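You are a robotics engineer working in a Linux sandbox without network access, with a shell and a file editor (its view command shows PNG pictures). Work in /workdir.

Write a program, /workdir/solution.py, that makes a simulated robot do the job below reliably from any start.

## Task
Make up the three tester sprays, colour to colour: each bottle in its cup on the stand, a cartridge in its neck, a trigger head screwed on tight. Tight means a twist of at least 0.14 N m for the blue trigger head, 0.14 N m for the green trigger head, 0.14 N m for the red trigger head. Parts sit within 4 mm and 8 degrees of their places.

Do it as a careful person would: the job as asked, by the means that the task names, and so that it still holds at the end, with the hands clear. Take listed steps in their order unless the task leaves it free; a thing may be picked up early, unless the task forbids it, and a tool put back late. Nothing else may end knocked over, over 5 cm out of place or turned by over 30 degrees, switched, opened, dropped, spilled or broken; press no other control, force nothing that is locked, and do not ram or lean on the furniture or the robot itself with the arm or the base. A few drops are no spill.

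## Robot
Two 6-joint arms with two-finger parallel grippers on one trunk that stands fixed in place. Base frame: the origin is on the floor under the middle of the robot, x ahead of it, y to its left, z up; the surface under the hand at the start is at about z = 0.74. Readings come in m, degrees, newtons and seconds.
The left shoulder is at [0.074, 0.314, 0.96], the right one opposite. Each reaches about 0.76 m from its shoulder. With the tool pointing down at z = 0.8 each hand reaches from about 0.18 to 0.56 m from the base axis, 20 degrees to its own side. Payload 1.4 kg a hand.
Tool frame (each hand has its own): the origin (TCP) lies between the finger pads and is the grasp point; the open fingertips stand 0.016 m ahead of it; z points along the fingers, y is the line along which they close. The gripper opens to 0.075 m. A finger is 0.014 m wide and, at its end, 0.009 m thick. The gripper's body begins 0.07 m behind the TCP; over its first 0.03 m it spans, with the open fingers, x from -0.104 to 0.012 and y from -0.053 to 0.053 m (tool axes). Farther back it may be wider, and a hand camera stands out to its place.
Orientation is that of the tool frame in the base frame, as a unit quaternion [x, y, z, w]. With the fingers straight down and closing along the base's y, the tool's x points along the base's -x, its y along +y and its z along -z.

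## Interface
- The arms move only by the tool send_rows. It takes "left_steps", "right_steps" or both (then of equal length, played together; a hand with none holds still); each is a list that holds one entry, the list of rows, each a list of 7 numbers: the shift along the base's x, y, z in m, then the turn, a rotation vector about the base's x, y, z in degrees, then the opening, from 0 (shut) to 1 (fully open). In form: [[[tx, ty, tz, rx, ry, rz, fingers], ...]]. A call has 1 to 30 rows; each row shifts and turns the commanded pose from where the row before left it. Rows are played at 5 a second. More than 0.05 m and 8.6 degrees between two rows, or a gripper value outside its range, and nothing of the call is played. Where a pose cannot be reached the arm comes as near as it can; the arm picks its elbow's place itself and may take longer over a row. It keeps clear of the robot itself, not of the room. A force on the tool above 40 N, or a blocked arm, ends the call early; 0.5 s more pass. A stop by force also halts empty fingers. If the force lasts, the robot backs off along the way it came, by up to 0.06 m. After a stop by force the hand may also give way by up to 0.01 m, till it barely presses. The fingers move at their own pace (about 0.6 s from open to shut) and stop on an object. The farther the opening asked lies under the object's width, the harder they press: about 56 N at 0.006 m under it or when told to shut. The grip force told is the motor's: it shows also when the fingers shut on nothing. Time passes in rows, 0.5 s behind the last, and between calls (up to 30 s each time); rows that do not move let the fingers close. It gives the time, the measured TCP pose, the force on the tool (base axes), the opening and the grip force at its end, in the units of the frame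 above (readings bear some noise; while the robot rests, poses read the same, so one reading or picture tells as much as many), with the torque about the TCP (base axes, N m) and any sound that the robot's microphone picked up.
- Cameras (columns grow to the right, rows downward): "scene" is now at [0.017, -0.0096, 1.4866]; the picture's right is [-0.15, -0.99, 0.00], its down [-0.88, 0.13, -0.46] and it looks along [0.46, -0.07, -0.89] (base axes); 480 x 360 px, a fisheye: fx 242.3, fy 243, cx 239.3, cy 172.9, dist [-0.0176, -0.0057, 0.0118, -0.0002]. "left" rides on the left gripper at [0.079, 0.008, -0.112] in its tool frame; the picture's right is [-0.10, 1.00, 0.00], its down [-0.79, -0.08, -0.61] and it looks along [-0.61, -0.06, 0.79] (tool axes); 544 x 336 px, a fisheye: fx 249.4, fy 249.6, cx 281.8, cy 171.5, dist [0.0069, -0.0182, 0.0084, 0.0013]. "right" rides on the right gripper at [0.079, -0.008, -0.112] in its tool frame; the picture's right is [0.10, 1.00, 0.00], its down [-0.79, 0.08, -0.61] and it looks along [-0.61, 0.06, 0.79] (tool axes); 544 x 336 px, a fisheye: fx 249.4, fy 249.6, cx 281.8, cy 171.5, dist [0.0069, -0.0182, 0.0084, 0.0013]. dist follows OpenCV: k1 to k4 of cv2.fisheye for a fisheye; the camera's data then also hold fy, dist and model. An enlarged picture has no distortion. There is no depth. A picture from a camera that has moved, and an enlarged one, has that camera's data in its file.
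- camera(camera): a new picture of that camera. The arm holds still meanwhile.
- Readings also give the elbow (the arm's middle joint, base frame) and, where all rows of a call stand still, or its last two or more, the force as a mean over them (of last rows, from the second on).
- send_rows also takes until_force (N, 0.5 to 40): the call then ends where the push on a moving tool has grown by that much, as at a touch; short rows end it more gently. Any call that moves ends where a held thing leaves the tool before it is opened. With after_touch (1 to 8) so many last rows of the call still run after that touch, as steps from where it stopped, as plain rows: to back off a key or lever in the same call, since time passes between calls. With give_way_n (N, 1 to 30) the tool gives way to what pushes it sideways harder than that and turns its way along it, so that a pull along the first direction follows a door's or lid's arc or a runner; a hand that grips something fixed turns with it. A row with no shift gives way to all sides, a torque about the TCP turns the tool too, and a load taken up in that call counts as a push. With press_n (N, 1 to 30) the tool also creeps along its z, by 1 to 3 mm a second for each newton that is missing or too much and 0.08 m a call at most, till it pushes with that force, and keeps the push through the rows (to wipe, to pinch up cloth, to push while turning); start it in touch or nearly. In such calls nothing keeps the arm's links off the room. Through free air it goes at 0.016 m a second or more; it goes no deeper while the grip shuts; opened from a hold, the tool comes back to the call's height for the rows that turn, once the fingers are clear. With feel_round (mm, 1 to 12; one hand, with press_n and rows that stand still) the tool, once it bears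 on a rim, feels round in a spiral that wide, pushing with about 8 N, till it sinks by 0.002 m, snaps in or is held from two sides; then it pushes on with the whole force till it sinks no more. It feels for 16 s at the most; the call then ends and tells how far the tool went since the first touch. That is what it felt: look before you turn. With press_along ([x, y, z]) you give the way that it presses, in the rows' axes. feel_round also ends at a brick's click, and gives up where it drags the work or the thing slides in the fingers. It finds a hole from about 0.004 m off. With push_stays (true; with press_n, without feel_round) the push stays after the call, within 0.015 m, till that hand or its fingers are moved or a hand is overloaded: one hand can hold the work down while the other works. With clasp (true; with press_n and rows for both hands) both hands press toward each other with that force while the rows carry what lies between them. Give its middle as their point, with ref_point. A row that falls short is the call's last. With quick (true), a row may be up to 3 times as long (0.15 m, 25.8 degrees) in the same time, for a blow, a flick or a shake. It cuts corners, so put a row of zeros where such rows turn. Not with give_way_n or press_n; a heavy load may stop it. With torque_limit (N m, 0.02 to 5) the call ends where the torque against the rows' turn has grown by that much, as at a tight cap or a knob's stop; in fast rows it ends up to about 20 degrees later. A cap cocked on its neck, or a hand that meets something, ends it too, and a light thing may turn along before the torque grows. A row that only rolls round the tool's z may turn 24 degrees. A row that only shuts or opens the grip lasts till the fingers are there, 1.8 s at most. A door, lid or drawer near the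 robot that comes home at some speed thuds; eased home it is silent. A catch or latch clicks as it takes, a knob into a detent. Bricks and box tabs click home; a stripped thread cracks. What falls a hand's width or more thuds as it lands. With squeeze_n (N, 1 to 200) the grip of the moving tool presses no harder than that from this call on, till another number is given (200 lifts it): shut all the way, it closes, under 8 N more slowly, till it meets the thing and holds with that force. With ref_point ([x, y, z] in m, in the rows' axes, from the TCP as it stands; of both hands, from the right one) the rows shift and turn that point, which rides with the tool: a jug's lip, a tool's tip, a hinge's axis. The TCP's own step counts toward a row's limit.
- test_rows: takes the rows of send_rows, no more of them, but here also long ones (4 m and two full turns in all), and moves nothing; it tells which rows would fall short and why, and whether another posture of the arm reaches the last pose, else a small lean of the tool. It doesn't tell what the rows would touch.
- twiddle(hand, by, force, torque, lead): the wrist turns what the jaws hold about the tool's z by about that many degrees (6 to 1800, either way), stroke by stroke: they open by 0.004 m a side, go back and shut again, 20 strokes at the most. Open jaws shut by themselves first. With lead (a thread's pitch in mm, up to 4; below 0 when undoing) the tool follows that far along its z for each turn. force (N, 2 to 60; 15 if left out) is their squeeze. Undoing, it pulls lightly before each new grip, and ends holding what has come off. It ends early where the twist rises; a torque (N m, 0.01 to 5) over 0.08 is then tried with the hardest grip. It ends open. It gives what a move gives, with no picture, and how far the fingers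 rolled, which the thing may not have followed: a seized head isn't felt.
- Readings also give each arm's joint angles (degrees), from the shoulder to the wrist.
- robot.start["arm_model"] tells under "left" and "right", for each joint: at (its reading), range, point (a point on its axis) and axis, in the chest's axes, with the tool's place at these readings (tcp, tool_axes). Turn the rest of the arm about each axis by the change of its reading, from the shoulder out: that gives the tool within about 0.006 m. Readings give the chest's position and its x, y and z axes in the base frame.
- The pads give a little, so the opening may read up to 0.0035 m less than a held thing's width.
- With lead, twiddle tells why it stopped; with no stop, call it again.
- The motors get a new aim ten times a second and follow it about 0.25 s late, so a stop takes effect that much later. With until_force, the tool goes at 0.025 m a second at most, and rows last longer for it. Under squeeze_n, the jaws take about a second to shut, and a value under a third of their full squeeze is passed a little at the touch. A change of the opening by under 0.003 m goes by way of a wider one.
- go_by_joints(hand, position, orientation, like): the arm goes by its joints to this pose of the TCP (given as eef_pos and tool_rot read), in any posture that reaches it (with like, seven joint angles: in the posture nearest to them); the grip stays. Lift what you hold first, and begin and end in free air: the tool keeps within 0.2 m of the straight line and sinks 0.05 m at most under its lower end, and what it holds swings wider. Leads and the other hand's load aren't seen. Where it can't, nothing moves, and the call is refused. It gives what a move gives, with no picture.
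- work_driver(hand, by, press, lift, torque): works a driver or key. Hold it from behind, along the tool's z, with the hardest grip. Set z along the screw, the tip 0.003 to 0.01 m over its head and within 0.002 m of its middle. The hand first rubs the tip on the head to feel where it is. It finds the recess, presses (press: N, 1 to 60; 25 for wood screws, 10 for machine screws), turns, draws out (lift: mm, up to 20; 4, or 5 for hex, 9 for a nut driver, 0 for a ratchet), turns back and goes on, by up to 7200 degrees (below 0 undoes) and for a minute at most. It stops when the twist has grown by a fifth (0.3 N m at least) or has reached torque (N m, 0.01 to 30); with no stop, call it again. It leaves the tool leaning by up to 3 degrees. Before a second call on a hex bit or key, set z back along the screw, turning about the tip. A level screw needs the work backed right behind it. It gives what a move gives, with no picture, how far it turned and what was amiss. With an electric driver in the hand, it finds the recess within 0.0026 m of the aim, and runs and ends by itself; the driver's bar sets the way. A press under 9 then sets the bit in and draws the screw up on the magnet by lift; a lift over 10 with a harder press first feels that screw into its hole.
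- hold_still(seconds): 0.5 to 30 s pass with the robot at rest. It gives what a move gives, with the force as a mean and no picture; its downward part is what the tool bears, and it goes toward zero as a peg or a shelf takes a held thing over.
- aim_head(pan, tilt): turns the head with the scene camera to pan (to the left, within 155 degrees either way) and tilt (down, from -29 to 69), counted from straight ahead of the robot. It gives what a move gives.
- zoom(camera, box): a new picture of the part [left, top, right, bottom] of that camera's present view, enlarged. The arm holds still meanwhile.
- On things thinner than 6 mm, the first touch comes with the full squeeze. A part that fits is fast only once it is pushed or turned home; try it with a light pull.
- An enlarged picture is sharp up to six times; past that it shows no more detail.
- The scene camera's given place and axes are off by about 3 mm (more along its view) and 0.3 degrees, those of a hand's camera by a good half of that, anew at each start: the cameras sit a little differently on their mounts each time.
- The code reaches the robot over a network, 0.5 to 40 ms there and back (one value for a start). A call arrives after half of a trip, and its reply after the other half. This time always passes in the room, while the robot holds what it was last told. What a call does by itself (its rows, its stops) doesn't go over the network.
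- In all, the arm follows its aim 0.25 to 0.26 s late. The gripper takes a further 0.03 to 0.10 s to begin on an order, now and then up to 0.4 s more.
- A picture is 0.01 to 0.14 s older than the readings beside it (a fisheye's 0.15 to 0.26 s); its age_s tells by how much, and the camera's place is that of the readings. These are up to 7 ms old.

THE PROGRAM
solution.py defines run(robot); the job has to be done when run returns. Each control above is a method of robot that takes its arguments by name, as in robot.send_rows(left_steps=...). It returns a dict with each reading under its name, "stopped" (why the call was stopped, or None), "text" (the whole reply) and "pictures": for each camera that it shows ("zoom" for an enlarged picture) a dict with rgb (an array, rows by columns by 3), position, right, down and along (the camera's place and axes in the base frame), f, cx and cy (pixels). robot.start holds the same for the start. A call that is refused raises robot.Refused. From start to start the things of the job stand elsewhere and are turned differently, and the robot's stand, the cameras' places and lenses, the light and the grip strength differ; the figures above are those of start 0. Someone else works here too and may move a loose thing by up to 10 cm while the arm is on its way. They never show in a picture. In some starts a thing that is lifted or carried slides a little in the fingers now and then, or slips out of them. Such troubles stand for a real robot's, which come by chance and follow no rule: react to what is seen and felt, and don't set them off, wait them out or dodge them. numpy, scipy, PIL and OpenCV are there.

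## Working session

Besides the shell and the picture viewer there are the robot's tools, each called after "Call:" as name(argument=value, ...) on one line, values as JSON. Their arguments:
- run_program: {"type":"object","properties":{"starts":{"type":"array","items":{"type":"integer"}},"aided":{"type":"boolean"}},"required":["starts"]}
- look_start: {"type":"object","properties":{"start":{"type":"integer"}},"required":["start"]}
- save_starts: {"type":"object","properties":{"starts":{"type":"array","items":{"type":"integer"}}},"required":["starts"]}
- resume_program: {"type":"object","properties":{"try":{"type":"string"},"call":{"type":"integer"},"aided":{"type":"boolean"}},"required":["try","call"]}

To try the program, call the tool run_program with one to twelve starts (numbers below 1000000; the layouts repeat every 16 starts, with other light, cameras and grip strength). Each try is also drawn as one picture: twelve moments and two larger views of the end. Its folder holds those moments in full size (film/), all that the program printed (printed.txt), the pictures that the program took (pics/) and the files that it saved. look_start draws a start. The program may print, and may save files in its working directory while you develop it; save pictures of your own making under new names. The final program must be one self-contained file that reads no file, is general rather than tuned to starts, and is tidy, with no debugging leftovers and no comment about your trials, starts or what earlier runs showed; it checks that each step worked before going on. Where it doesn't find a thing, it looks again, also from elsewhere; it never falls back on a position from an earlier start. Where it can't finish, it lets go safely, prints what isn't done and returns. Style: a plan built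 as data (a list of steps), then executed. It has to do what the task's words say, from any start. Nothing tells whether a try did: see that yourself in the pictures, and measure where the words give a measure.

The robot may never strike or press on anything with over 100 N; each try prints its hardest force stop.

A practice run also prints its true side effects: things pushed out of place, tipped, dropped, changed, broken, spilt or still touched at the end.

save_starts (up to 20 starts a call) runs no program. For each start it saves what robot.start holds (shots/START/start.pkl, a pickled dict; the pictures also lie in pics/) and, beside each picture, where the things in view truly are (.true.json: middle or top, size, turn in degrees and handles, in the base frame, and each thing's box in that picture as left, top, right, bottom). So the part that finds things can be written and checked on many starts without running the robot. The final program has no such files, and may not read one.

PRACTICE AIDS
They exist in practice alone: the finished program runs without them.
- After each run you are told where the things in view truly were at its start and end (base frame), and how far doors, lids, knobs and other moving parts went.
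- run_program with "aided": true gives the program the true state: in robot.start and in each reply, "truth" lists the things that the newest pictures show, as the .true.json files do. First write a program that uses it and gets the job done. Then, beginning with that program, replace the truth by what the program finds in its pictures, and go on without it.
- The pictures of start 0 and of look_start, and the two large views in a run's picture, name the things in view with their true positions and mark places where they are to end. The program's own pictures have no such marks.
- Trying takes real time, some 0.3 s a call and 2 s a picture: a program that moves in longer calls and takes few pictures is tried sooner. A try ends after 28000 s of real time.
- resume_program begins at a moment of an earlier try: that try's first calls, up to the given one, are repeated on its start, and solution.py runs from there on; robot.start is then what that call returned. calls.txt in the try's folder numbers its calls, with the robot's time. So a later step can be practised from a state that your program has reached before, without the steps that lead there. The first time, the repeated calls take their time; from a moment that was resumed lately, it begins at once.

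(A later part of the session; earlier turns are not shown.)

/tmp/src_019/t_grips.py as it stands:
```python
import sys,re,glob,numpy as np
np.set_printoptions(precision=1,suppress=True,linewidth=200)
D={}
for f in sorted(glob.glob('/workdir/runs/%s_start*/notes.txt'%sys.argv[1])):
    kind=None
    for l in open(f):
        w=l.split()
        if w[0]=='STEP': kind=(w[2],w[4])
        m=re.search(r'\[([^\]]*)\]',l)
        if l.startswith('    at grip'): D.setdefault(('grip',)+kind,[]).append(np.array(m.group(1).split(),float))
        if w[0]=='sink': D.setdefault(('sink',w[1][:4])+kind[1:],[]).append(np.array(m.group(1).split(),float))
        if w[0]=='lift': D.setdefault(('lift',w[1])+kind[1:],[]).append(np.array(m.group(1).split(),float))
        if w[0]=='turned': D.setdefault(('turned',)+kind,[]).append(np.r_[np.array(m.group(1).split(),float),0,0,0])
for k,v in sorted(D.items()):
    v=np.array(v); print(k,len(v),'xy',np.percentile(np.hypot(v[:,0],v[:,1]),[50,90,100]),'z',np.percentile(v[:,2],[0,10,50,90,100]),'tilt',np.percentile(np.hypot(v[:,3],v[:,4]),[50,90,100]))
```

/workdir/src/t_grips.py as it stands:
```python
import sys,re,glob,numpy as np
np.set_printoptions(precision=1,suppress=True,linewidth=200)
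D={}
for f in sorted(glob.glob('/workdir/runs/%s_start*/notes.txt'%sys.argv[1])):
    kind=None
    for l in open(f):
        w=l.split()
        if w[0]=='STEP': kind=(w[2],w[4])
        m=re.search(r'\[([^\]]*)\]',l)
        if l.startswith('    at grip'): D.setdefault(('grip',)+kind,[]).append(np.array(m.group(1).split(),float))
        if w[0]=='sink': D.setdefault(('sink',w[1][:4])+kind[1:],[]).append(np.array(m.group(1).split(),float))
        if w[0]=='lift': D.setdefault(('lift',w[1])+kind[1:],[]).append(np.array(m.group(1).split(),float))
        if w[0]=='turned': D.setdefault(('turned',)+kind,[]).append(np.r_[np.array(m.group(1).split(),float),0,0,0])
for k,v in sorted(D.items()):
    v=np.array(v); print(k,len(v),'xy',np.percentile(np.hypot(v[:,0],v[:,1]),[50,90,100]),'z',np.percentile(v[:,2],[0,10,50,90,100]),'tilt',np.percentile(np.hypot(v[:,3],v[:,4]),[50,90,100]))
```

Call:
run_program(starts=[2004,2005,2006,2007,2008,2009,2010,2011,2012,2013,2014,2015], aided=true)

```text
start 2004: the program ran to its end; ended at 863 s after 417 calls; force stops 0; side effects: none; picture: runs/023_start2004/film.png
truly, at the start (base frame, m): tester stand middle [0.442, 0.005, 0.76], turned -72.0 degrees; blue tester bottle middle [0.453, 0.354, 0.816], turned -90.0 degrees; blue cartridge middle [0.543, 0.266, 0.774], turned -90.0 degrees; green tester bottle middle [0.543, 0.354, 0.816], turned -90.0 degrees; green cartridge middle [0.363, 0.266, 0.774], turned -90.0 degrees; red tester bottle middle [0.363, 0.354, 0.816], turned -90.0 degrees; red cartridge middle [0.453, 0.266, 0.774], turned -90.0 degrees; blue trigger head middle [0.546, -0.284, 0.836], turned -5.0 degrees; green trigger head middle [0.456, -0.276, 0.836], turned -5.0 degrees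; red trigger head middle [0.366, -0.269, 0.836], turned -5.0 degrees; sprayer board middle [0.457, -0.265, 0.796], turned -95.0 degrees; blue dishcloth middle [0.381, -0.602, 0.753]; shelf divider middle [0.36, 0.547, 0.775], turned 0.0 degrees; yellow tray middle [0.58, -0.602, 0.752], turned -90.0 degrees; shelf divider middle [0.41, 0.547, 0.775], turned 0.0 degrees; shelf divider middle [0.46, 0.547, 0.775], turned 0.0 degrees
truly, at the end (base frame, m): tester stand middle [0.442, 0.005, 0.76], turned -72.0 degrees; blue tester bottle middle [0.41, 0.118, 0.817], turned -77.0 degrees; blue cartridge middle [0.41, 0.119, 0.869], turned -128.0 degrees; green tester bottle middle [0.447, 0.007, 0.817], turned -76.0 degrees; green cartridge middle [0.447, 0.007, 0.869], turned -104.0 degrees; red tester bottle middle [0.484, -0.105, 0.817], turned -77.0 degrees; red cartridge middle [0.483, -0.105, 0.869], turned -159.0 degrees; blue trigger head middle [0.415, 0.129, 0.855], turned 155.0 degrees; green trigger head middle [0.457, 0.011, 0.855], turned 115.0 degrees; red trigger head middle [0.491, -0.097, 0.855], turned 142.0 degrees; sprayer board middle [0.457, -0.265, 0.796], turned -95.0 degrees; bottle board middle [0.452, 0.317, 0.756], turned -90.0 degrees; shelf divider middle [0.36, 0.547, 0.775], turned 0.0 degrees; shelf divider middle [0.41, 0.547, 0.775], turned 0.0 degrees; shelf divider middle [0.46, 0.547, 0.775], turned 0.0 degrees; divider holder middle [0.46, 0.547, 0.75], turned -90.0 degrees
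All three sprays are made up.
real time 2794 {'send_rows': 1694, 'camera': 273, 'zoom': 177} cpu 291

start 2005: the program ran to its end; ended at 942 s after 447 calls; force stops 0; side effects: none; picture: runs/023_start2005/film.png
truly, at the start (base frame, m): tester stand middle [0.455, 0.04, 0.76], turned -86.0 degrees; blue tester bottle middle [0.46, 0.353, 0.816], turned -90.0 degrees; blue cartridge middle [0.55, 0.265, 0.774], turned -90.0 degrees; green tester bottle middle [0.55, 0.353, 0.816], turned -90.0 degrees; green cartridge middle [0.37, 0.265, 0.774], turned -90.0 degrees; red tester bottle middle [0.37, 0.353, 0.816], turned -90.0 degrees; red cartridge middle [0.46, 0.265, 0.774], turned -90.0 degrees; blue trigger head middle [0.53, -0.242, 0.836], turned 10.0 degrees; green trigger head middle [0.441, -0.258, 0.836], turned 10.0 degrees; red trigger head middle [0.353, -0.274, 0.836], turned 10.0 degrees; sprayer board middle [0.439, -0.247, 0.796], turned -80.0 degrees; blue dishcloth middle [0.381, -0.602, 0.753]; shelf divider middle [0.36, 0.547, 0.775], turned 0.0 degrees; yellow tray middle [0.58, -0.602, 0.752], turned -90.0 degrees; shelf divider middle [0.41, 0.547, 0.775], turned 0.0 degrees; bath cleaner card middle [0.294, 0.724, 0.778], turned -90.0 degrees
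truly, at the end (base frame, m): tester stand middle [0.429, 0.051, 0.76], turned -102.0 degrees; blue tester bottle middle [0.458, 0.166, 0.817], turned -104.0 degrees; blue cartridge middle [0.457, 0.167, 0.869], turned -111.0 degrees; green tester bottle middle [0.434, 0.049, 0.817], turned -107.0 degrees; green cartridge middle [0.434, 0.05, 0.869], turned -115.0 degrees; red tester bottle middle [0.41, -0.065, 0.817], turned -106.0 degrees; red cartridge middle [0.409, -0.065, 0.869], turned -93.0 degrees; blue trigger head middle [0.466, 0.174, 0.855], turned 137.0 degrees; green trigger head middle [0.423, 0.05, 0.855], turned -95.0 degrees; red trigger head middle [0.399, -0.062, 0.855], turned -106.0 degrees; sprayer board middle [0.436, -0.238, 0.796], turned -83.0 degrees; bottle board middle [0.46, 0.315, 0.756], turned -90.0 degrees; shelf divider middle [0.36, 0.547, 0.775], turned 0.0 degrees; shelf divider middle [0.41, 0.547, 0.775], turned 0.0 degrees; shelf divider middle [0.46, 0.547, 0.775], turned 0.0 degrees; divider holder middle [0.46, 0.547, 0.75], turned -90.0 degrees
tighten: the green head is not seen where it should be
All three sprays are made up.
real time 2867 {'send_rows': 1677, 'camera': 280, 'zoom': 190} cpu 345

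start 2006: the program ran to its end; ended at 907 s after 449 calls; force stops 0; side effects: none; picture: runs/023_start2006/film.png
truly, at the start (base frame, m): tester stand middle [0.461, 0.021, 0.76], turned -98.0 degrees; blue tester bottle middle [0.443, 0.352, 0.816], turned -100.0 degrees; blue cartridge middle [0.517, 0.251, 0.774], turned -100.0 degrees; green tester bottle middle [0.532, 0.337, 0.816], turned -100.0 degrees; green cartridge middle [0.34, 0.28, 0.774], turned -100.0 degrees; red tester bottle middle [0.354, 0.367, 0.816], turned -100.0 degrees; red cartridge middle [0.428, 0.265, 0.774], turned -100.0 degrees; blue trigger head middle [0.542, -0.285, 0.836], turned -8.0 degrees; green trigger head middle [0.452, -0.273, 0.836], turned -8.0 degrees; red trigger head middle [0.363, -0.262, 0.836], turned -8.0 degrees; sprayer board middle [0.454, -0.262, 0.796], turned -98.0 degrees; blue dishcloth middle [0.381, -0.602, 0.753]; shelf divider middle [0.36, 0.547, 0.775], turned 0.0 degrees; yellow tray middle [0.58, -0.602, 0.752], turned -90.0 degrees; shelf divider middle [0.41, 0.547, 0.775], turned 0.0 degrees; bath cleaner card middle [0.294, 0.724, 0.778], turned -90.0 degrees
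truly, at the end (base frame, m): tester stand middle [0.461, 0.021, 0.76], turned -98.0 degrees; blue tester bottle middle [0.483, 0.137, 0.817], turned -103.0 degrees; blue cartridge middle [0.482, 0.138, 0.869], turned -26.0 degrees; green tester bottle middle [0.466, 0.02, 0.817], turned -102.0 degrees; green cartridge middle [0.466, 0.02, 0.869], turned -148.0 degrees; red tester bottle middle [0.45, -0.097, 0.817], turned -103.0 degrees; red cartridge middle [0.449, -0.097, 0.869], turned -142.0 degrees; blue trigger head middle [0.489, 0.147, 0.855], turned 149.0 degrees; green trigger head middle [0.472, 0.03, 0.855], turned 149.0 degrees; red trigger head middle [0.456, -0.087, 0.855], turned 146.0 degrees; sprayer board middle [0.455, -0.263, 0.796], turned -98.0 degrees; bottle board middle [0.436, 0.315, 0.756], turned -100.0 degrees; shelf divider middle [0.36, 0.547, 0.775], turned 0.0 degrees; shelf divider middle [0.41, 0.547, 0.775], turned 0.0 degrees; shelf divider middle [0.46, 0.547, 0.775], turned 0.0 degrees; divider holder middle [0.46, 0.547, 0.75], turned -90.0 degrees
All three sprays are made up.
real time 2721 {'send_rows': 1585, 'camera': 300, 'zoom': 181} cpu 296

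start 2007: the program ran to its end; ended at 817 s after 385 calls; force stops 0; side effects: none; picture: runs/023_start2007/film.png
truly, at the start (base frame, m): tester stand middle [0.456, 0.0, 0.76], turned -94.0 degrees; blue tester bottle middle [0.46, 0.353, 0.816], turned -90.0 degrees; blue cartridge middle [0.55, 0.265, 0.774], turned -90.0 degrees; green tester bottle middle [0.55, 0.353, 0.816], turned -90.0 degrees; green cartridge middle [0.37, 0.265, 0.774], turned -90.0 degrees; red tester bottle middle [0.37, 0.353, 0.816], turned -90.0 degrees; red cartridge middle [0.46, 0.265, 0.774], turned -90.0 degrees; blue trigger head middle [0.549, -0.287, 0.836], turned -6.0 degrees; green trigger head middle [0.459, -0.278, 0.836], turned -6.0 degrees; red trigger head middle [0.37, -0.268, 0.836], turned -6.0 degrees; sprayer board middle [0.461, -0.267, 0.796], turned -96.0 degrees; blue dishcloth middle [0.381, -0.602, 0.753]; shelf divider middle [0.36, 0.547, 0.775], turned 0.0 degrees; yellow tray middle [0.58, -0.602, 0.752], turned -90.0 degrees; shelf divider middle [0.41, 0.547, 0.775], turned 0.0 degrees; shelf divider middle [0.46, 0.547, 0.775], turned 0.0 degrees
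truly, at the end (base frame, m): tester stand middle [0.456, 0.0, 0.76], turned -94.0 degrees; blue tester bottle middle [0.47, 0.117, 0.817], turned -99.0 degrees; blue cartridge middle [0.47, 0.118, 0.869], turned -125.0 degrees; green tester bottle middle [0.461, 0.0, 0.817], turned -99.0 degrees; green cartridge middle [0.461, 0.0, 0.869], turned -122.0 degrees; red tester bottle middle [0.452, -0.118, 0.817], turned -98.0 degrees; red cartridge middle [0.452, -0.119, 0.869], turned -139.0 degrees; blue trigger head middle [0.477, 0.126, 0.855], turned 142.0 degrees; green trigger head middle [0.47, 0.007, 0.855], turned 130.0 degrees; red trigger head middle [0.459, -0.109, 0.855], turned 141.0 degrees; sprayer board middle [0.461, -0.267, 0.796], turned -96.0 degrees; bottle board middle [0.46, 0.316, 0.756], turned -90.0 degrees; shelf divider middle [0.36, 0.547, 0.775], turned 0.0 degrees; shelf divider middle [0.41, 0.547, 0.775], turned 0.0 degrees; shelf divider middle [0.46, 0.547, 0.775], turned 0.0 degrees; divider holder middle [0.46, 0.547, 0.75], turned -90.0 degrees
All three sprays are made up.
real time 2517 {'send_rows': 1461, 'camera': 259, 'zoom': 160} cpu 285

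start 2008: the program ran to its end; ended at 821 s after 407 calls; force stops 0; side effects: none; picture: runs/023_start2008/film.png
truly, at the start (base frame, m): tester stand middle [0.449, 0.03, 0.76], turned -78.0 degrees; blue tester bottle middle [0.455, 0.353, 0.816], turned -92.0 degrees; blue cartridge middle [0.542, 0.263, 0.774], turned -92.0 degrees; green tester bottle middle [0.545, 0.351, 0.816], turned -92.0 degrees; green cartridge middle [0.362, 0.268, 0.774], turned -92.0 degrees; red tester bottle middle [0.365, 0.356, 0.816], turned -92.0 degrees; red cartridge middle [0.452, 0.265, 0.774], turned -92.0 degrees; blue trigger head middle [0.535, -0.27, 0.836], turned -2.0 degrees; green trigger head middle [0.445, -0.267, 0.836], turned -2.0 degrees; red trigger head middle [0.355, -0.265, 0.836], turned -2.0 degrees; sprayer board middle [0.446, -0.256, 0.796], turned -92.0 degrees; blue dishcloth middle [0.381, -0.602, 0.753]; shelf divider middle [0.36, 0.547, 0.775], turned 0.0 degrees; yellow tray middle [0.58, -0.602, 0.752], turned -90.0 degrees; shelf divider middle [0.41, 0.547, 0.775], turned 0.0 degrees; shelf divider middle [0.46, 0.547, 0.775], turned 0.0 degrees
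truly, at the end (base frame, m): tester stand middle [0.449, 0.03, 0.76], turned -78.0 degrees; blue tester bottle middle [0.428, 0.147, 0.817], turned -82.0 degrees; blue cartridge middle [0.428, 0.147, 0.869], turned -114.0 degrees; green tester bottle middle [0.454, 0.031, 0.817], turned -82.0 degrees; green cartridge middle [0.453, 0.031, 0.869], turned -122.0 degrees; red tester bottle middle [0.479, -0.084, 0.817], turned -82.0 degrees; red cartridge middle [0.479, -0.083, 0.869], turned -173.0 degrees; blue trigger head middle [0.434, 0.156, 0.855], turned 149.0 degrees; green trigger head middle [0.462, 0.038, 0.855], turned 129.0 degrees; red trigger head middle [0.469, -0.079, 0.855], turned -120.0 degrees; sprayer board middle [0.446, -0.256, 0.796], turned -92.0 degrees; bottle board middle [0.453, 0.316, 0.756], turned -92.0 degrees; shelf divider middle [0.36, 0.547, 0.775], turned 0.0 degrees; shelf divider middle [0.41, 0.547, 0.775], turned 0.0 degrees; shelf divider middle [0.46, 0.547, 0.775], turned 0.0 degrees; divider holder middle [0.46, 0.547, 0.75], turned -90.0 degrees
All three sprays are made up.
real time 2502 {'send_rows': 1447, 'camera': 269, 'zoom': 180} cpu 275

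start 2009: the program ran to its end; ended at 1027 s after 505 calls; force stops 0; side effects: none; picture: runs/023_start2009/film.png
truly, at the start (base frame, m): tester stand middle [0.424, 0.042, 0.76], turned -98.0 degrees; blue tester bottle middle [0.46, 0.353, 0.816], turned -90.0 degrees; blue cartridge middle [0.55, 0.265, 0.774], turned -90.0 degrees; green tester bottle middle [0.55, 0.353, 0.816], turned -90.0 degrees; green cartridge middle [0.37, 0.265, 0.774], turned -90.0 degrees; red tester bottle middle [0.37, 0.353, 0.816], turned -90.0 degrees; red cartridge middle [0.46, 0.265, 0.774], turned -90.0 degrees; blue trigger head middle [0.545, -0.25, 0.836], turned 6.0 degrees; green trigger head middle [0.455, -0.26, 0.836], turned 6.0 degrees; red trigger head middle [0.366, -0.269, 0.836], turned 6.0 degrees; sprayer board middle [0.454, -0.248, 0.796], turned -84.0 degrees; blue dishcloth middle [0.381, -0.602, 0.753]; shelf divider middle [0.36, 0.547, 0.775], turned 0.0 degrees; yellow tray middle [0.58, -0.602, 0.752], turned -90.0 degrees; shelf divider middle [0.41, 0.547, 0.775], turned 0.0 degrees; bath cleaner card middle [0.294, 0.724, 0.778], turned -90.0 degrees
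truly, at the end (base frame, m): tester stand middle [0.422, 0.042, 0.76], turned -99.0 degrees; blue tester bottle middle [0.446, 0.158, 0.817], turned -98.0 degrees; blue cartridge middle [0.447, 0.158, 0.869], turned -114.0 degrees; green tester bottle middle [0.427, 0.041, 0.817], turned -104.0 degrees; green cartridge middle [0.428, 0.041, 0.869], turned -138.0 degrees; red tester bottle middle [0.409, -0.075, 0.817], turned -103.0 degrees; red cartridge middle [0.41, -0.075, 0.869], turned -63.0 degrees; blue trigger head middle [0.437, 0.151, 0.859], turned -52.0 degrees; green trigger head middle [0.434, 0.032, 0.855], turned 36.0 degrees; red trigger head middle [0.418, -0.069, 0.855], turned 127.0 degrees; sprayer board middle [0.459, -0.248, 0.796], turned -84.0 degrees; bottle board middle [0.46, 0.315, 0.756], turned -90.0 degrees; shelf divider middle [0.36, 0.547, 0.775], turned 0.0 degrees; shelf divider middle [0.41, 0.547, 0.775], turned 0.0 degrees; shelf divider middle [0.46, 0.547, 0.775], turned 0.0 degrees; divider holder middle [0.46, 0.547, 0.75], turned -90.0 degrees
transfer: it found no way there; nothing moved
recover: it found no way there; nothing moved
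recover: it found no way there; nothing moved
recover: it found no way there; nothing moved
transfer: it found no way there; nothing moved
recover: the left arm is held back
transfer: the right arm falls short of its way
tighten: the right arm is held back
tighten: the right arm is held back
Not done: blue head on its bottle, blue head tight
real time 3153 {'send_rows': 1734, 'camera': 337, 'zoom': 252} cpu 403

start 2010: the program ran to its end; ended at 929 s after 455 calls; force stops 0; side effects: none; picture: runs/023_start2010/film.png
truly, at the start (base frame, m): tester stand middle [0.463, 0.027, 0.76], turned -98.0 degrees; blue tester bottle middle [0.46, 0.353, 0.816], turned -90.0 degrees; blue cartridge middle [0.55, 0.265, 0.774], turned -90.0 degrees; green tester bottle middle [0.55, 0.353, 0.816], turned -90.0 degrees; green cartridge middle [0.37, 0.265, 0.774], turned -90.0 degrees; red tester bottle middle [0.37, 0.353, 0.816], turned -90.0 degrees; red cartridge middle [0.46, 0.265, 0.774], turned -90.0 degrees; blue trigger head middle [0.533, -0.27, 0.836], turned 22.0 degrees; green trigger head middle [0.449, -0.303, 0.836], turned 22.0 degrees; red trigger head middle [0.369, -0.338, 0.836], turned 22.0 degrees; blue dishcloth middle [0.381, -0.602, 0.753]; sprayer board middle [0.445, -0.293, 0.796], turned -68.0 degrees; yellow tray middle [0.58, -0.602, 0.752], turned -90.0 degrees; bottle board middle [0.46, 0.315, 0.756], turned -90.0 degrees; shelf divider middle [0.36, 0.547, 0.775], turned 0.0 degrees; shelf divider middle [0.41, 0.547, 0.775], turned 0.0 degrees
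truly, at the end (base frame, m): tester stand middle [0.463, 0.027, 0.76], turned -98.0 degrees; blue tester bottle middle [0.485, 0.144, 0.817], turned -104.0 degrees; blue cartridge middle [0.485, 0.143, 0.869], turned -126.0 degrees; green tester bottle middle [0.468, 0.027, 0.817], turned -104.0 degrees; green cartridge middle [0.467, 0.026, 0.869], turned -119.0 degrees; red tester bottle middle [0.45, -0.09, 0.817], turned -103.0 degrees; red cartridge middle [0.45, -0.09, 0.869], turned -108.0 degrees; blue trigger head middle [0.479, 0.134, 0.855], turned -34.0 degrees; green trigger head middle [0.462, 0.017, 0.855], turned -28.0 degrees; red trigger head middle [0.44, -0.095, 0.855], turned -62.0 degrees; sprayer board middle [0.45, -0.291, 0.796], turned -68.0 degrees; bottle board middle [0.459, 0.315, 0.756], turned -90.0 degrees; shelf divider middle [0.36, 0.547, 0.775], turned 0.0 degrees; shelf divider middle [0.41, 0.547, 0.775], turned 0.0 degrees; shelf divider middle [0.46, 0.547, 0.775], turned 0.0 degrees; divider holder middle [0.46, 0.547, 0.75], turned -90.0 degrees
All three sprays are made up.
real time 2790 {'send_rows': 1626, 'camera': 288, 'zoom': 171} cpu 320

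start 2011: the program ran to its end; ended at 820 s after 375 calls; force stops 0; side effects: none; picture: runs/023_start2011/film.png
truly, at the start (base frame, m): tester stand middle [0.437, 0.025, 0.76], turned -89.0 degrees; blue tester bottle middle [0.46, 0.353, 0.816], turned -90.0 degrees; blue cartridge middle [0.55, 0.265, 0.774], turned -90.0 degrees; green tester bottle middle [0.55, 0.353, 0.816], turned -90.0 degrees; green cartridge middle [0.37, 0.265, 0.774], turned -90.0 degrees; red tester bottle middle [0.37, 0.353, 0.816], turned -90.0 degrees; red cartridge middle [0.46, 0.265, 0.774], turned -90.0 degrees; blue trigger head middle [0.537, -0.285, 0.836], turned -9.0 degrees; green trigger head middle [0.448, -0.27, 0.836], turned -9.0 degrees; red trigger head middle [0.359, -0.255, 0.836], turned -9.0 degrees; sprayer board middle [0.45, -0.259, 0.796], turned -99.0 degrees; blue dishcloth middle [0.381, -0.602, 0.753]; shelf divider middle [0.36, 0.547, 0.775], turned 0.0 degrees; yellow tray middle [0.58, -0.602, 0.752], turned -90.0 degrees; shelf divider middle [0.41, 0.547, 0.775], turned 0.0 degrees; bath cleaner card middle [0.294, 0.724, 0.778], turned -90.0 degrees
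truly, at the end (base frame, m): tester stand middle [0.437, 0.025, 0.76], turned -89.0 degrees; blue tester bottle middle [0.44, 0.144, 0.817], turned -94.0 degrees; blue cartridge middle [0.44, 0.145, 0.869], turned -115.0 degrees; green tester bottle middle [0.442, 0.026, 0.817], turned -94.0 degrees; green cartridge middle [0.442, 0.025, 0.869], turned -107.0 degrees; red tester bottle middle [0.443, -0.092, 0.817], turned -94.0 degrees; red cartridge middle [0.443, -0.092, 0.869], turned 164.0 degrees; blue trigger head middle [0.446, 0.153, 0.855], turned 149.0 degrees; green trigger head middle [0.451, 0.032, 0.855], turned 127.0 degrees; red trigger head middle [0.45, -0.083, 0.855], turned 145.0 degrees; sprayer board middle [0.45, -0.259, 0.796], turned -100.0 degrees; bottle board middle [0.459, 0.315, 0.756], turned -90.0 degrees; shelf divider middle [0.36, 0.547, 0.775], turned 0.0 degrees; shelf divider middle [0.41, 0.547, 0.775], turned 0.0 degrees; shelf divider middle [0.46, 0.547, 0.775], turned 0.0 degrees; divider holder middle [0.46, 0.547, 0.75], turned -90.0 degrees
All three sprays are made up.
real time 2552 {'send_rows': 1465, 'camera': 263, 'zoom': 156} cpu 293

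start 2012: the program ran to its end; ended at 913 s after 418 calls; force stops 0; side effects: none; picture: runs/023_start2012/film.png
truly, at the start (base frame, m): tester stand middle [0.464, 0.002, 0.76], turned -81.0 degrees; blue tester bottle middle [0.46, 0.353, 0.816], turned -90.0 degrees; blue cartridge middle [0.55, 0.265, 0.774], turned -90.0 degrees; green tester bottle middle [0.55, 0.353, 0.816], turned -90.0 degrees; green cartridge middle [0.37, 0.265, 0.774], turned -90.0 degrees; red tester bottle middle [0.37, 0.353, 0.816], turned -90.0 degrees; red cartridge middle [0.46, 0.265, 0.774], turned -90.0 degrees; blue trigger head middle [0.533, -0.324, 0.836], turned -16.0 degrees; green trigger head middle [0.446, -0.3, 0.836], turned -16.0 degrees; red trigger head middle [0.359, -0.275, 0.836], turned -16.0 degrees; sprayer board middle [0.449, -0.289, 0.796], turned -106.0 degrees; blue dishcloth middle [0.381, -0.602, 0.753]; shelf divider middle [0.36, 0.547, 0.775], turned 0.0 degrees; yellow tray middle [0.58, -0.602, 0.752], turned -90.0 degrees; shelf divider middle [0.41, 0.547, 0.775], turned 0.0 degrees; shelf divider middle [0.46, 0.547, 0.775], turned 0.0 degrees
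truly, at the end (base frame, m): tester stand middle [0.464, 0.002, 0.76], turned -81.0 degrees; blue tester bottle middle [0.45, 0.12, 0.817], turned -86.0 degrees; blue cartridge middle [0.45, 0.121, 0.869], turned -108.0 degrees; green tester bottle middle [0.468, 0.004, 0.817], turned -86.0 degrees; green cartridge middle [0.469, 0.003, 0.869], turned -138.0 degrees; red tester bottle middle [0.487, -0.113, 0.817], turned -86.0 degrees; red cartridge middle [0.486, -0.113, 0.869], turned 164.0 degrees; blue trigger head middle [0.458, 0.128, 0.855], turned 139.0 degrees; green trigger head middle [0.477, 0.01, 0.855], turned 127.0 degrees; red trigger head middle [0.494, -0.104, 0.855], turned 143.0 degrees; sprayer board middle [0.449, -0.289, 0.796], turned -106.0 degrees; bottle board middle [0.46, 0.315, 0.756], turned -90.0 degrees; shelf divider middle [0.36, 0.547, 0.775], turned 0.0 degrees; shelf divider middle [0.41, 0.547, 0.775], turned 0.0 degrees; shelf divider middle [0.46, 0.547, 0.775], turned 0.0 degrees; divider holder middle [0.46, 0.547, 0.75], turned -90.0 degrees
All three sprays are made up.
real time 2781 {'send_rows': 1626, 'camera': 276, 'zoom': 170} cpu 322

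start 2013: the program ran to its end; ended at 704 s after 395 calls; force stops 0; side effects: none; picture: runs/023_start2013/film.png
truly, at the start (base frame, m): tester stand middle [0.439, 0.041, 0.76], turned -86.0 degrees; blue tester bottle middle [0.46, 0.353, 0.816], turned -90.0 degrees; blue cartridge middle [0.55, 0.265, 0.774], turned -90.0 degrees; green tester bottle middle [0.55, 0.353, 0.816], turned -90.0 degrees; green cartridge middle [0.37, 0.265, 0.774], turned -90.0 degrees; red tester bottle middle [0.37, 0.353, 0.816], turned -90.0 degrees; red cartridge middle [0.46, 0.265, 0.774], turned -90.0 degrees; blue trigger head middle [0.527, -0.264, 0.836], turned 3.0 degrees; green trigger head middle [0.437, -0.269, 0.836], turned 3.0 degrees; red trigger head middle [0.348, -0.273, 0.836], turned 3.0 degrees; sprayer board middle [0.437, -0.257, 0.796], turned -87.0 degrees; blue dishcloth middle [0.381, -0.602, 0.753]; shelf divider middle [0.36, 0.547, 0.775], turned 0.0 degrees; yellow tray middle [0.58, -0.602, 0.752], turned -90.0 degrees; shelf divider middle [0.41, 0.547, 0.775], turned 0.0 degrees; bath cleaner card middle [0.294, 0.724, 0.778], turned -90.0 degrees
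truly, at the end (base frame, m): tester stand middle [0.439, 0.041, 0.76], turned -86.0 degrees; blue tester bottle middle [0.436, 0.158, 0.817], turned -86.0 degrees; blue cartridge middle [0.436, 0.157, 0.869], turned -106.0 degrees; green tester bottle middle [0.444, 0.041, 0.817], turned -87.0 degrees; green cartridge middle [0.443, 0.04, 0.869], turned -112.0 degrees; red tester bottle middle [0.451, -0.077, 0.817], turned -89.0 degrees; red cartridge middle [0.451, -0.078, 0.869], turned -87.0 degrees; blue trigger head middle [0.317, -0.455, 0.762], turned 86.0 degrees; green trigger head middle [0.438, -0.269, 0.836], turned 3.0 degrees; red trigger head middle [0.348, -0.273, 0.836], turned 3.0 degrees; sprayer board middle [0.437, -0.258, 0.796], turned -87.0 degrees; bottle board middle [0.457, 0.316, 0.756], turned -90.0 degrees; shelf divider middle [0.36, 0.547, 0.775], turned 0.0 degrees; shelf divider middle [0.41, 0.547, 0.775], turned 0.0 degrees; shelf divider middle [0.46, 0.547, 0.775], turned 0.0 degrees; divider holder middle [0.46, 0.547, 0.75], turned -90.0 degrees
transfer: the right arm cannot reach [0.43 0.15 1.02]
transfer: the right arm cannot reach [0.41 0.07 1.06]
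transfer: the right arm cannot reach [0.41 0.07 1.06]
transfer: the right arm cannot reach [0.41 0.07 1.06]
put_back: the right arm cannot reach [ 0.47 -0.27  1.08]
transfer: the right arm finds no free way to [ 0.43 -0.27  0.95]
transfer: the right arm finds no free way to [ 0.43 -0.27  0.95]
transfer: the right arm finds no free way to [ 0.43 -0.27  0.95]
transfer: the right arm finds no free way to [ 0.43 -0.27  0.95]
transfer: neither hand gets at the red head
transfer: neither hand gets at the red head
transfer: neither hand gets at the red head
transfer: neither hand gets at the red head
Not done: blue head on its bottle, blue head tight, green head on its bottle, green head tight, red head on its bottle, red head tight
real time 2308 {'send_rows': 1011, 'camera': 331, 'zoom': 298} cpu 300

start 2014: the program ran to its end; ended at 852 s after 416 calls; force stops 0; side effects: none; picture: runs/023_start2014/film.png
truly, at the start (base frame, m): tester stand middle [0.449, -0.005, 0.76], turned -84.0 degrees; blue tester bottle middle [0.46, 0.353, 0.816], turned -90.0 degrees; blue cartridge middle [0.55, 0.265, 0.774], turned -90.0 degrees; green tester bottle middle [0.55, 0.353, 0.816], turned -90.0 degrees; green cartridge middle [0.37, 0.265, 0.774], turned -90.0 degrees; red tester bottle middle [0.37, 0.353, 0.816], turned -90.0 degrees; red cartridge middle [0.46, 0.265, 0.774], turned -90.0 degrees; blue trigger head middle [0.528, -0.335, 0.836], turned -15.0 degrees; green trigger head middle [0.441, -0.311, 0.836], turned -15.0 degrees; red trigger head middle [0.355, -0.287, 0.836], turned -15.0 degrees; sprayer board middle [0.444, -0.3, 0.796], turned -105.0 degrees; shelf divider middle [0.36, 0.547, 0.775], turned 0.0 degrees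; shelf divider middle [0.41, 0.547, 0.775], turned 0.0 degrees; bath cleaner card middle [0.294, 0.724, 0.778], turned -90.0 degrees; shelf divider middle [0.46, 0.547, 0.775], turned 0.0 degrees; tester leaflet middle [0.736, 0.069, 0.873], turned -93.0 degrees
truly, at the end (base frame, m): tester stand middle [0.448, -0.005, 0.76], turned -84.0 degrees; blue tester bottle middle [0.441, 0.113, 0.817], turned -89.0 degrees; blue cartridge middle [0.44, 0.113, 0.869], turned -103.0 degrees; green tester bottle middle [0.453, -0.004, 0.817], turned -89.0 degrees; green cartridge middle [0.453, -0.004, 0.869], turned -120.0 degrees; red tester bottle middle [0.466, -0.122, 0.817], turned -87.0 degrees; red cartridge middle [0.465, -0.122, 0.869], turned -92.0 degrees; blue trigger head middle [0.448, 0.122, 0.855], turned 142.0 degrees; green trigger head middle [0.462, 0.003, 0.855], turned 132.0 degrees; red trigger head middle [0.473, -0.113, 0.855], turned 142.0 degrees; sprayer board middle [0.445, -0.3, 0.796], turned -105.0 degrees; bottle board middle [0.46, 0.315, 0.756], turned -90.0 degrees; shelf divider middle [0.36, 0.547, 0.775], turned 0.0 degrees; shelf divider middle [0.41, 0.547, 0.775], turned 0.0 degrees; shelf divider middle [0.46, 0.547, 0.775], turned 0.0 degrees; divider holder middle [0.46, 0.547, 0.75], turned -90.0 degrees
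All three sprays are made up.
real time 2783 {'send_rows': 1659, 'camera': 274, 'zoom': 163} cpu 293

start 2015: the program ran to its end; ended at 875 s after 405 calls; force stops 0; side effects: none; picture: runs/023_start2015/film.png
truly, at the start (base frame, m): tester stand middle [0.442, 0.008, 0.76], turned -76.0 degrees; blue tester bottle middle [0.442, 0.354, 0.816], turned -92.0 degrees; blue cartridge middle [0.528, 0.262, 0.774], turned -92.0 degrees; green tester bottle middle [0.532, 0.35, 0.816], turned -92.0 degrees; green cartridge middle [0.349, 0.27, 0.774], turned -92.0 degrees; red tester bottle middle [0.352, 0.358, 0.816], turned -92.0 degrees; red cartridge middle [0.438, 0.266, 0.774], turned -92.0 degrees; blue trigger head middle [0.531, -0.293, 0.836], turned -11.0 degrees; green trigger head middle [0.443, -0.276, 0.836], turned -11.0 degrees; red trigger head middle [0.354, -0.259, 0.836], turned -11.0 degrees; sprayer board middle [0.445, -0.265, 0.796], turned -101.0 degrees; blue dishcloth middle [0.381, -0.602, 0.753]; shelf divider middle [0.36, 0.547, 0.775], turned 0.0 degrees; yellow tray middle [0.58, -0.602, 0.752], turned -90.0 degrees; shelf divider middle [0.41, 0.547, 0.775], turned 0.0 degrees; bath cleaner card middle [0.294, 0.724, 0.778], turned -90.0 degrees
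truly, at the end (base frame, m): tester stand middle [0.442, 0.008, 0.76], turned -76.0 degrees; blue tester bottle middle [0.419, 0.125, 0.817], turned -81.0 degrees; blue cartridge middle [0.418, 0.125, 0.869], turned -113.0 degrees; green tester bottle middle [0.447, 0.01, 0.817], turned -80.0 degrees; green cartridge middle [0.446, 0.01, 0.869], turned -139.0 degrees; red tester bottle middle [0.475, -0.105, 0.817], turned -80.0 degrees; red cartridge middle [0.475, -0.106, 0.869], turned -58.0 degrees; blue trigger head middle [0.426, 0.133, 0.855], turned 142.0 degrees; green trigger head middle [0.456, 0.016, 0.855], turned 121.0 degrees; red trigger head middle [0.484, -0.098, 0.855], turned 128.0 degrees; sprayer board middle [0.447, -0.263, 0.796], turned -100.0 degrees; bottle board middle [0.441, 0.316, 0.756], turned -92.0 degrees; shelf divider middle [0.36, 0.547, 0.775], turned 0.0 degrees; shelf divider middle [0.41, 0.547, 0.775], turned 0.0 degrees; shelf divider middle [0.46, 0.547, 0.775], turned 0.0 degrees; divider holder middle [0.46, 0.547, 0.75], turned -90.0 degrees
All three sprays are made up.
real time 2804 {'send_rows': 1677, 'camera': 263, 'zoom': 178} cpu 322
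```

```bash
cd /workdir/src; python3 t_grips.py 023; cd ../runs; grep -n "MOVED\|TROUBLE\|^    !\|far \[" 023_start20*/notes.txt | grep -v 2013 | cut -c10-200 | awk -F: '{c[$1]++; if(c[$1]<14) print}' | head -70
```

```text
('grip', 'tighten', 'head') 140 xy [1.4 2.6 7.2] z [-2.6  0.2  1.2  2.6  4.4] tilt [0.3 0.5 2.4]
('grip', 'transfer', 'bottle') 36 xy [0.8 1.2 1.3] z [-1.2 -0.3  1.2  2.3  3.2] tilt [0.2 0.3 0.4]
('grip', 'transfer', 'cartridge') 36 xy [0.9 1.3 1.5] z [-1.3 -0.3  1.4  2.1  2.7] tilt [0.3 0.4 0.5]
('grip', 'transfer', 'head') 34 xy [0.8 1.3 5.3] z [-1.5 -0.8  0.8  1.8  3. ] tilt [0.2 0.5 4.2]
('lift', '0', 'bottle') 8 xy [0.8 1.3 1.7] z [-1.8 -1.8 -0.7  0.6  1.4] tilt [0.1 0.3 0.3]
('lift', '0', 'cartridge') 6 xy [1.2 1.8 2. ] z [-2.  -1.5 -0.3  1.6  2.5] tilt [0.3 0.3 0.4]
('lift', '0', 'head') 2 xy [1.2 1.3 1.4] z [-2.1 -1.8 -0.5  0.7  1.1] tilt [0.6 0.7 0.7]
('lift', '1', 'bottle') 28 xy [1.  2.1 3.4] z [-1.8 -0.8  0.3  1.6  2.7] tilt [0.3 0.4 0.6]
('lift', '1', 'cartridge') 30 xy [1.5 2.3 3.1] z [-1.8 -0.9  0.6  1.9  4.1] tilt [0.3 0.4 0.6]
('lift', '1', 'head') 32 xy [1.4 2.1 3.6] z [-4.9 -2.  -0.6  1.7  5. ] tilt [0.4 0.9 1.5]
('lift', '11', 'head') 34 xy [1.4 3.3 5.7] z [-11.4  -2.4   0.    1.3   3.1] tilt [0.3 0.6 2.2]
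('lift', '2', 'bottle') 36 xy [0.9 1.5 3.1] z [-2.  -1.1  0.3  2.1  2.2] tilt [0.2 0.4 0.6]
('lift', '2', 'cartridge') 36 xy [0.9 1.6 2.9] z [-2.7 -0.5  0.4  2.2  4.2] tilt [0.2 0.4 0.6]
('lift', '2', 'head') 34 xy [0.8 1.7 2.7] z [-3.4 -1.4  0.2  1.7  5.9] tilt [0.3 0.5 1.3]
('lift', '4', 'bottle') 29 xy [0.6 1.3 1.6] z [-2.5 -1.5 -0.7  0.9  1.8] tilt [0.2 0.4 0.5]
('lift', '4', 'cartridge') 36 xy [0.8 1.3 1.8] z [-1.8 -0.3  0.4  1.5  2.8] tilt [0.3 0.4 0.6]
('lift', '4', 'head') 34 xy [1.2 1.8 2.2] z [-3.1 -2.1  0.1  1.7  8.3] tilt [0.3 0.6 1.6]
('lift', '5', 'bottle') 7 xy [0.8 1.9 2.2] z [-2.6 -2.1 -0.6 -0.1  0. ] tilt [0.3 0.4 0.5]
('sink', '-1.5', 'bottle') 36 xy [0.7 1.3 2.5] z [-0.1  0.6  1.4  2.2  2.6] tilt [0.2 0.4 0.6]
('sink', '-1.5', 'cartridge') 36 xy [1.4 2.3 3. ] z [1.2 1.3 2.2 3.1 4.5] tilt [0.2 0.5 0.6]
('sink', '-1.5', 'head') 33 xy [2.1 3.1 4.8] z [-2.3 -0.2  0.8  2.   2.4] tilt [0.3 0.7 1.2]
('sink', '105', 'head') 33 xy [0.7 1.4 1.9] z [-4.5 -2.3 -1.1  0.5  1.7] tilt [0.3 0.5 0.6]
('sink', '17.7', 'bottle') 36 xy [0.6 1.3 2.2] z [-5.4 -2.   1.   2.5  6.4] tilt [0.2 0.3 0.4]
('sink', '27.5', 'cartridge') 36 xy [1.1 1.7 2.3] z [-2.3 -1.3  0.8  2.5  4.9] tilt [0.2 0.3 0.5]
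('turned', 'tighten', 'head') 140 xy [1.7 3.9 9.3] z [-2.2  0.   1.7  3.4  5. ] tilt [0. 0. 0.]
('turned', 'transfer', 'head') 32 xy [1.7 3.2 3.7] z [-3.   0.7  2.8  4.1  5.1] tilt [0. 0. 0.]
2004/notes.txt:144:    MOVED red cartridge [0.453, 0.267, 0.775] -90.0 -> [0.452, 0.267, 0.779] -90.0
2004/notes.txt:208:    MOVED green cartridge [0.363, 0.268, 0.775] -94.0 -> [0.362, 0.267, 0.779] -95.0
2004/notes.txt:276:    MOVED blue cartridge [0.542, 0.266, 0.775] -90.0 -> [0.541, 0.267, 0.779] -90.0
2004/notes.txt:391:    ! stopped in row 11 (left hand): the torque grew by the amount asked; the commanded pose is now the measured one
2004/notes.txt:477:    ! stopped in row 24 (right hand): the torque grew by the amount asked; the commanded pose is now the measured one
2004/notes.txt:537:    ! stopped in row 29 (right hand): the torque grew by the amount asked; the commanded pose is now the measured one
2005/notes.txt:165:    far [-3.06  1.03 13.09 -0.59 -0.66  0.08]
2005/notes.txt:274:    MOVED blue cartridge [0.55, 0.266, 0.774] -89.0 -> [0.549, 0.265, 0.777] -89.0
2005/notes.txt:381:    ! stopped in row 14 (left hand): the torque grew by the amount asked; the commanded pose is now the measured one
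2005/notes.txt:505:    MOVED tester stand [0.455, 0.04, 0.76] -86.0 -> [0.443, 0.043, 0.76] -94.0
2005/notes.txt:506:    MOVED tester stand [0.443, 0.043, 0.76] -94.0 -> [0.429, 0.051, 0.76] -102.0
2005/notes.txt:507:    ! stopped in row 5 (right hand): the torque grew by the amount asked; the commanded pose is now the measured one
2005/notes.txt:515:    TROUBLE tighten the green head is not seen where it should be
2005/notes.txt:552:    MOVED sprayer board [0.439, -0.245, 0.796] -81.0 -> [0.436, -0.239, 0.796] -83.0
2005/notes.txt:594:    ! stopped in row 6 (right hand): the torque grew by the amount asked; the commanded pose is now the measured one
2006/notes.txt:395:    ! stopped in row 13 (right hand): the torque grew by the amount asked; the commanded pose is now the measured one
2006/notes.txt:411:    MOVED green trigger head [0.452, -0.273, 0.836] -8.0 -> [0.455, -0.274, 0.837] -9.0
2006/notes.txt:482:    ! stopped in row 11 (right hand): the torque grew by the amount asked; the commanded pose is now the measured one
2006/notes.txt:498:    MOVED red trigger head [0.363, -0.262, 0.836] -8.0 -> [0.366, -0.262, 0.836] -9.0
2006/notes.txt:564:    ! stopped in row 23 (right hand): the torque grew by the amount asked; the commanded pose is now the measured one
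2007/notes.txt:328:    ! stopped in row 11 (left hand): the torque grew by the amount asked; the commanded pose is now the measured one
2007/notes.txt:421:    ! stopped in row 17 (right hand): the torque grew by the amount asked; the commanded pose is now the measured one
2007/notes.txt:495:    ! stopped in row 30 (right hand): the torque grew by the amount asked; the commanded pose is now the measured one
2008/notes.txt:158:    MOVED red cartridge [0.453, 0.266, 0.775] -91.0 -> [0.451, 0.266, 0.779] -91.0
2008/notes.txt:274:    MOVED blue cartridge [0.542, 0.264, 0.774] -92.0 -> [0.541, 0.264, 0.778] -92.0
2008/notes.txt:360:    ! stopped in row 14 (left hand): the torque grew by the amount asked; the commanded pose is now the measured one
2008/notes.txt:376:    MOVED green trigger head [0.445, -0.268, 0.836] -2.0 -> [0.448, -0.268, 0.836] -3.0
2008/notes.txt:433:    ! stopped in row 5 (left hand): the torque grew by the amount asked; the commanded pose is now the measured one
2008/notes.txt:494:    ! right hand out of reach, approached as far as the arm can: row 1 (row 1: the arm can't take that pose from this posture; short by 0.0 m and 3.0 degrees)
2008/notes.txt:516:    ! stopped in row 10 (right hand): the torque grew by the amount asked; the commanded pose is now the measured one
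2009/notes.txt:287:    MOVED blue cartridge [0.55, 0.265, 0.774] -90.0 -> [0.55, 0.264, 0.779] -90.0
2009/notes.txt:328:    MOVED blue trigger head [0.545, -0.25, 0.836] 6.0 -> [0.549, -0.251, 0.837] 6.0
2009/notes.txt:360:    ! right hand out of reach, approached as far as the arm can: row 12 (row 12: the arm would meet the other arm; short by 0.002 m and 5.0 degrees)
2009/notes.txt:361:    TROUBLE transfer it found no way there; nothing moved
2009/notes.txt:362:    ! left hand out of reach, approached as far as the arm can: row 1 (row 1: the arm would meet the other arm; short by 0.011 m and 3.0 degrees)
2009/notes.txt:363:    TROUBLE recover it found no way there; nothing moved
2009/notes.txt:364:    far [  52.73 -170.01    5.44   -2.73  -16.62  -57.98]
2009/notes.txt:365:    TROUBLE recover it found no way there; nothing moved
2009/notes.txt:366:    far [  52.63 -170.      5.44   -2.73  -16.61  -57.97]
2009/notes.txt:367:    TROUBLE recover it found no way there; nothing moved
2009/notes.txt:370:    ! left hand out of reach, approached as far as the arm can: row 1 (row 1: the arm would meet the other arm; short by 0.014 m and 4.0 degrees)
2009/notes.txt:371:    TROUBLE transfer it found no way there; nothing moved
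2009/notes.txt:372:    far [ 1.46 11.21 -0.11  6.66  0.26 21.05]
2010/notes.txt:346:    MOVED blue trigger head [0.533, -0.27, 0.836] 22.0 -> [0.537, -0.269, 0.837] 21.0
2010/notes.txt:425:    ! stopped in row 12 (right hand): the torque grew by the amount asked; the commanded pose is now the measured one
2010/notes.txt:441:    MOVED green trigger head [0.451, -0.303, 0.836] 22.0 -> [0.454, -0.302, 0.837] 22.0
2010/notes.txt:518:    ! stopped in row 9 (right hand): the torque grew by the amount asked; the commanded pose is now the measured one
2010/notes.txt:585:    ! stopped in row 4 (right hand): the torque grew by the amount asked; the commanded pose is now the measured one
2011/notes.txt:158:    MOVED red cartridge [0.46, 0.265, 0.775] -90.0 -> [0.458, 0.265, 0.777] -90.0
2011/notes.txt:259:    MOVED blue cartridge [0.549, 0.263, 0.775] -90.0 -> [0.548, 0.263, 0.779] -91.0
2011/notes.txt:350:    ! stopped in row 10 (left hand): the torque grew by the amount asked; the commanded pose is now the measured one
2011/notes.txt:438:    ! stopped in row 15 (right hand): the torque grew by the amount asked; the commanded pose is now the measured one
2011/notes.txt:497:    ! stopped in row 27 (right hand): the torque grew by the amount asked; the commanded pose is now the measured one
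2012/notes.txt:374:    ! stopped in row 14 (left hand): the torque grew by the amount asked; the commanded pose is now the measured one
2012/notes.txt:471:    ! stopped in row 17 (right hand): the torque grew by the amount asked; the commanded pose is now the measured one
2012/notes.txt:524:    ! right hand out of reach, approached as far as the arm can: row 1 (row 1: the arm can't take that pose from this posture; short by 0.0 m and 3.0 degrees)
2012/notes.txt:553:    ! stopped in row 27 (right hand): the torque grew by the amount asked; the commanded pose is now the measured one
2014/notes.txt:43:    far [-2.5  -1.8  16.11 -0.94 -0.43 -0.01]
2014/notes.txt:157:    MOVED red cartridge [0.461, 0.266, 0.775] -90.0 -> [0.46, 0.267, 0.779] -90.0
2014/notes.txt:195:    MOVED green cartridge [0.371, 0.267, 0.775] -89.0 -> [0.37, 0.267, 0.779] -89.0
2014/notes.txt:371:    ! stopped in row 13 (left hand): the torque grew by the amount asked; the commanded pose is now the measured one
2014/notes.txt:463:    ! stopped in row 18 (right hand): the torque grew by the amount asked; the commanded pose is now the measured one
2014/notes.txt:540:    ! stopped in row 28 (right hand): the torque grew by the amount asked; the commanded pose is now the measured one
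2015/notes.txt:35:    far [-2.4  -4.34 12.27 -0.77 -0.41 -0.14]
2015/notes.txt:282:    MOVED blue cartridge [0.529, 0.263, 0.774] -92.0 -> [0.528, 0.263, 0.777] -92.0
2015/notes.txt:390:    ! stopped in row 12 (left hand): the torque grew by the amount asked; the commanded pose is now the measured one
2015/notes.txt:448:    far [ 6.79  2.34  3.41  1.01 -2.19  0.35]
2015/notes.txt:479:    ! stopped in row 21 (right hand): the torque grew by the amount asked; the commanded pose is now the measured one
2015/notes.txt:540:    ! stopped in row 3 (right hand): the torque grew by the amount asked; the commanded pose is now the measured one
```

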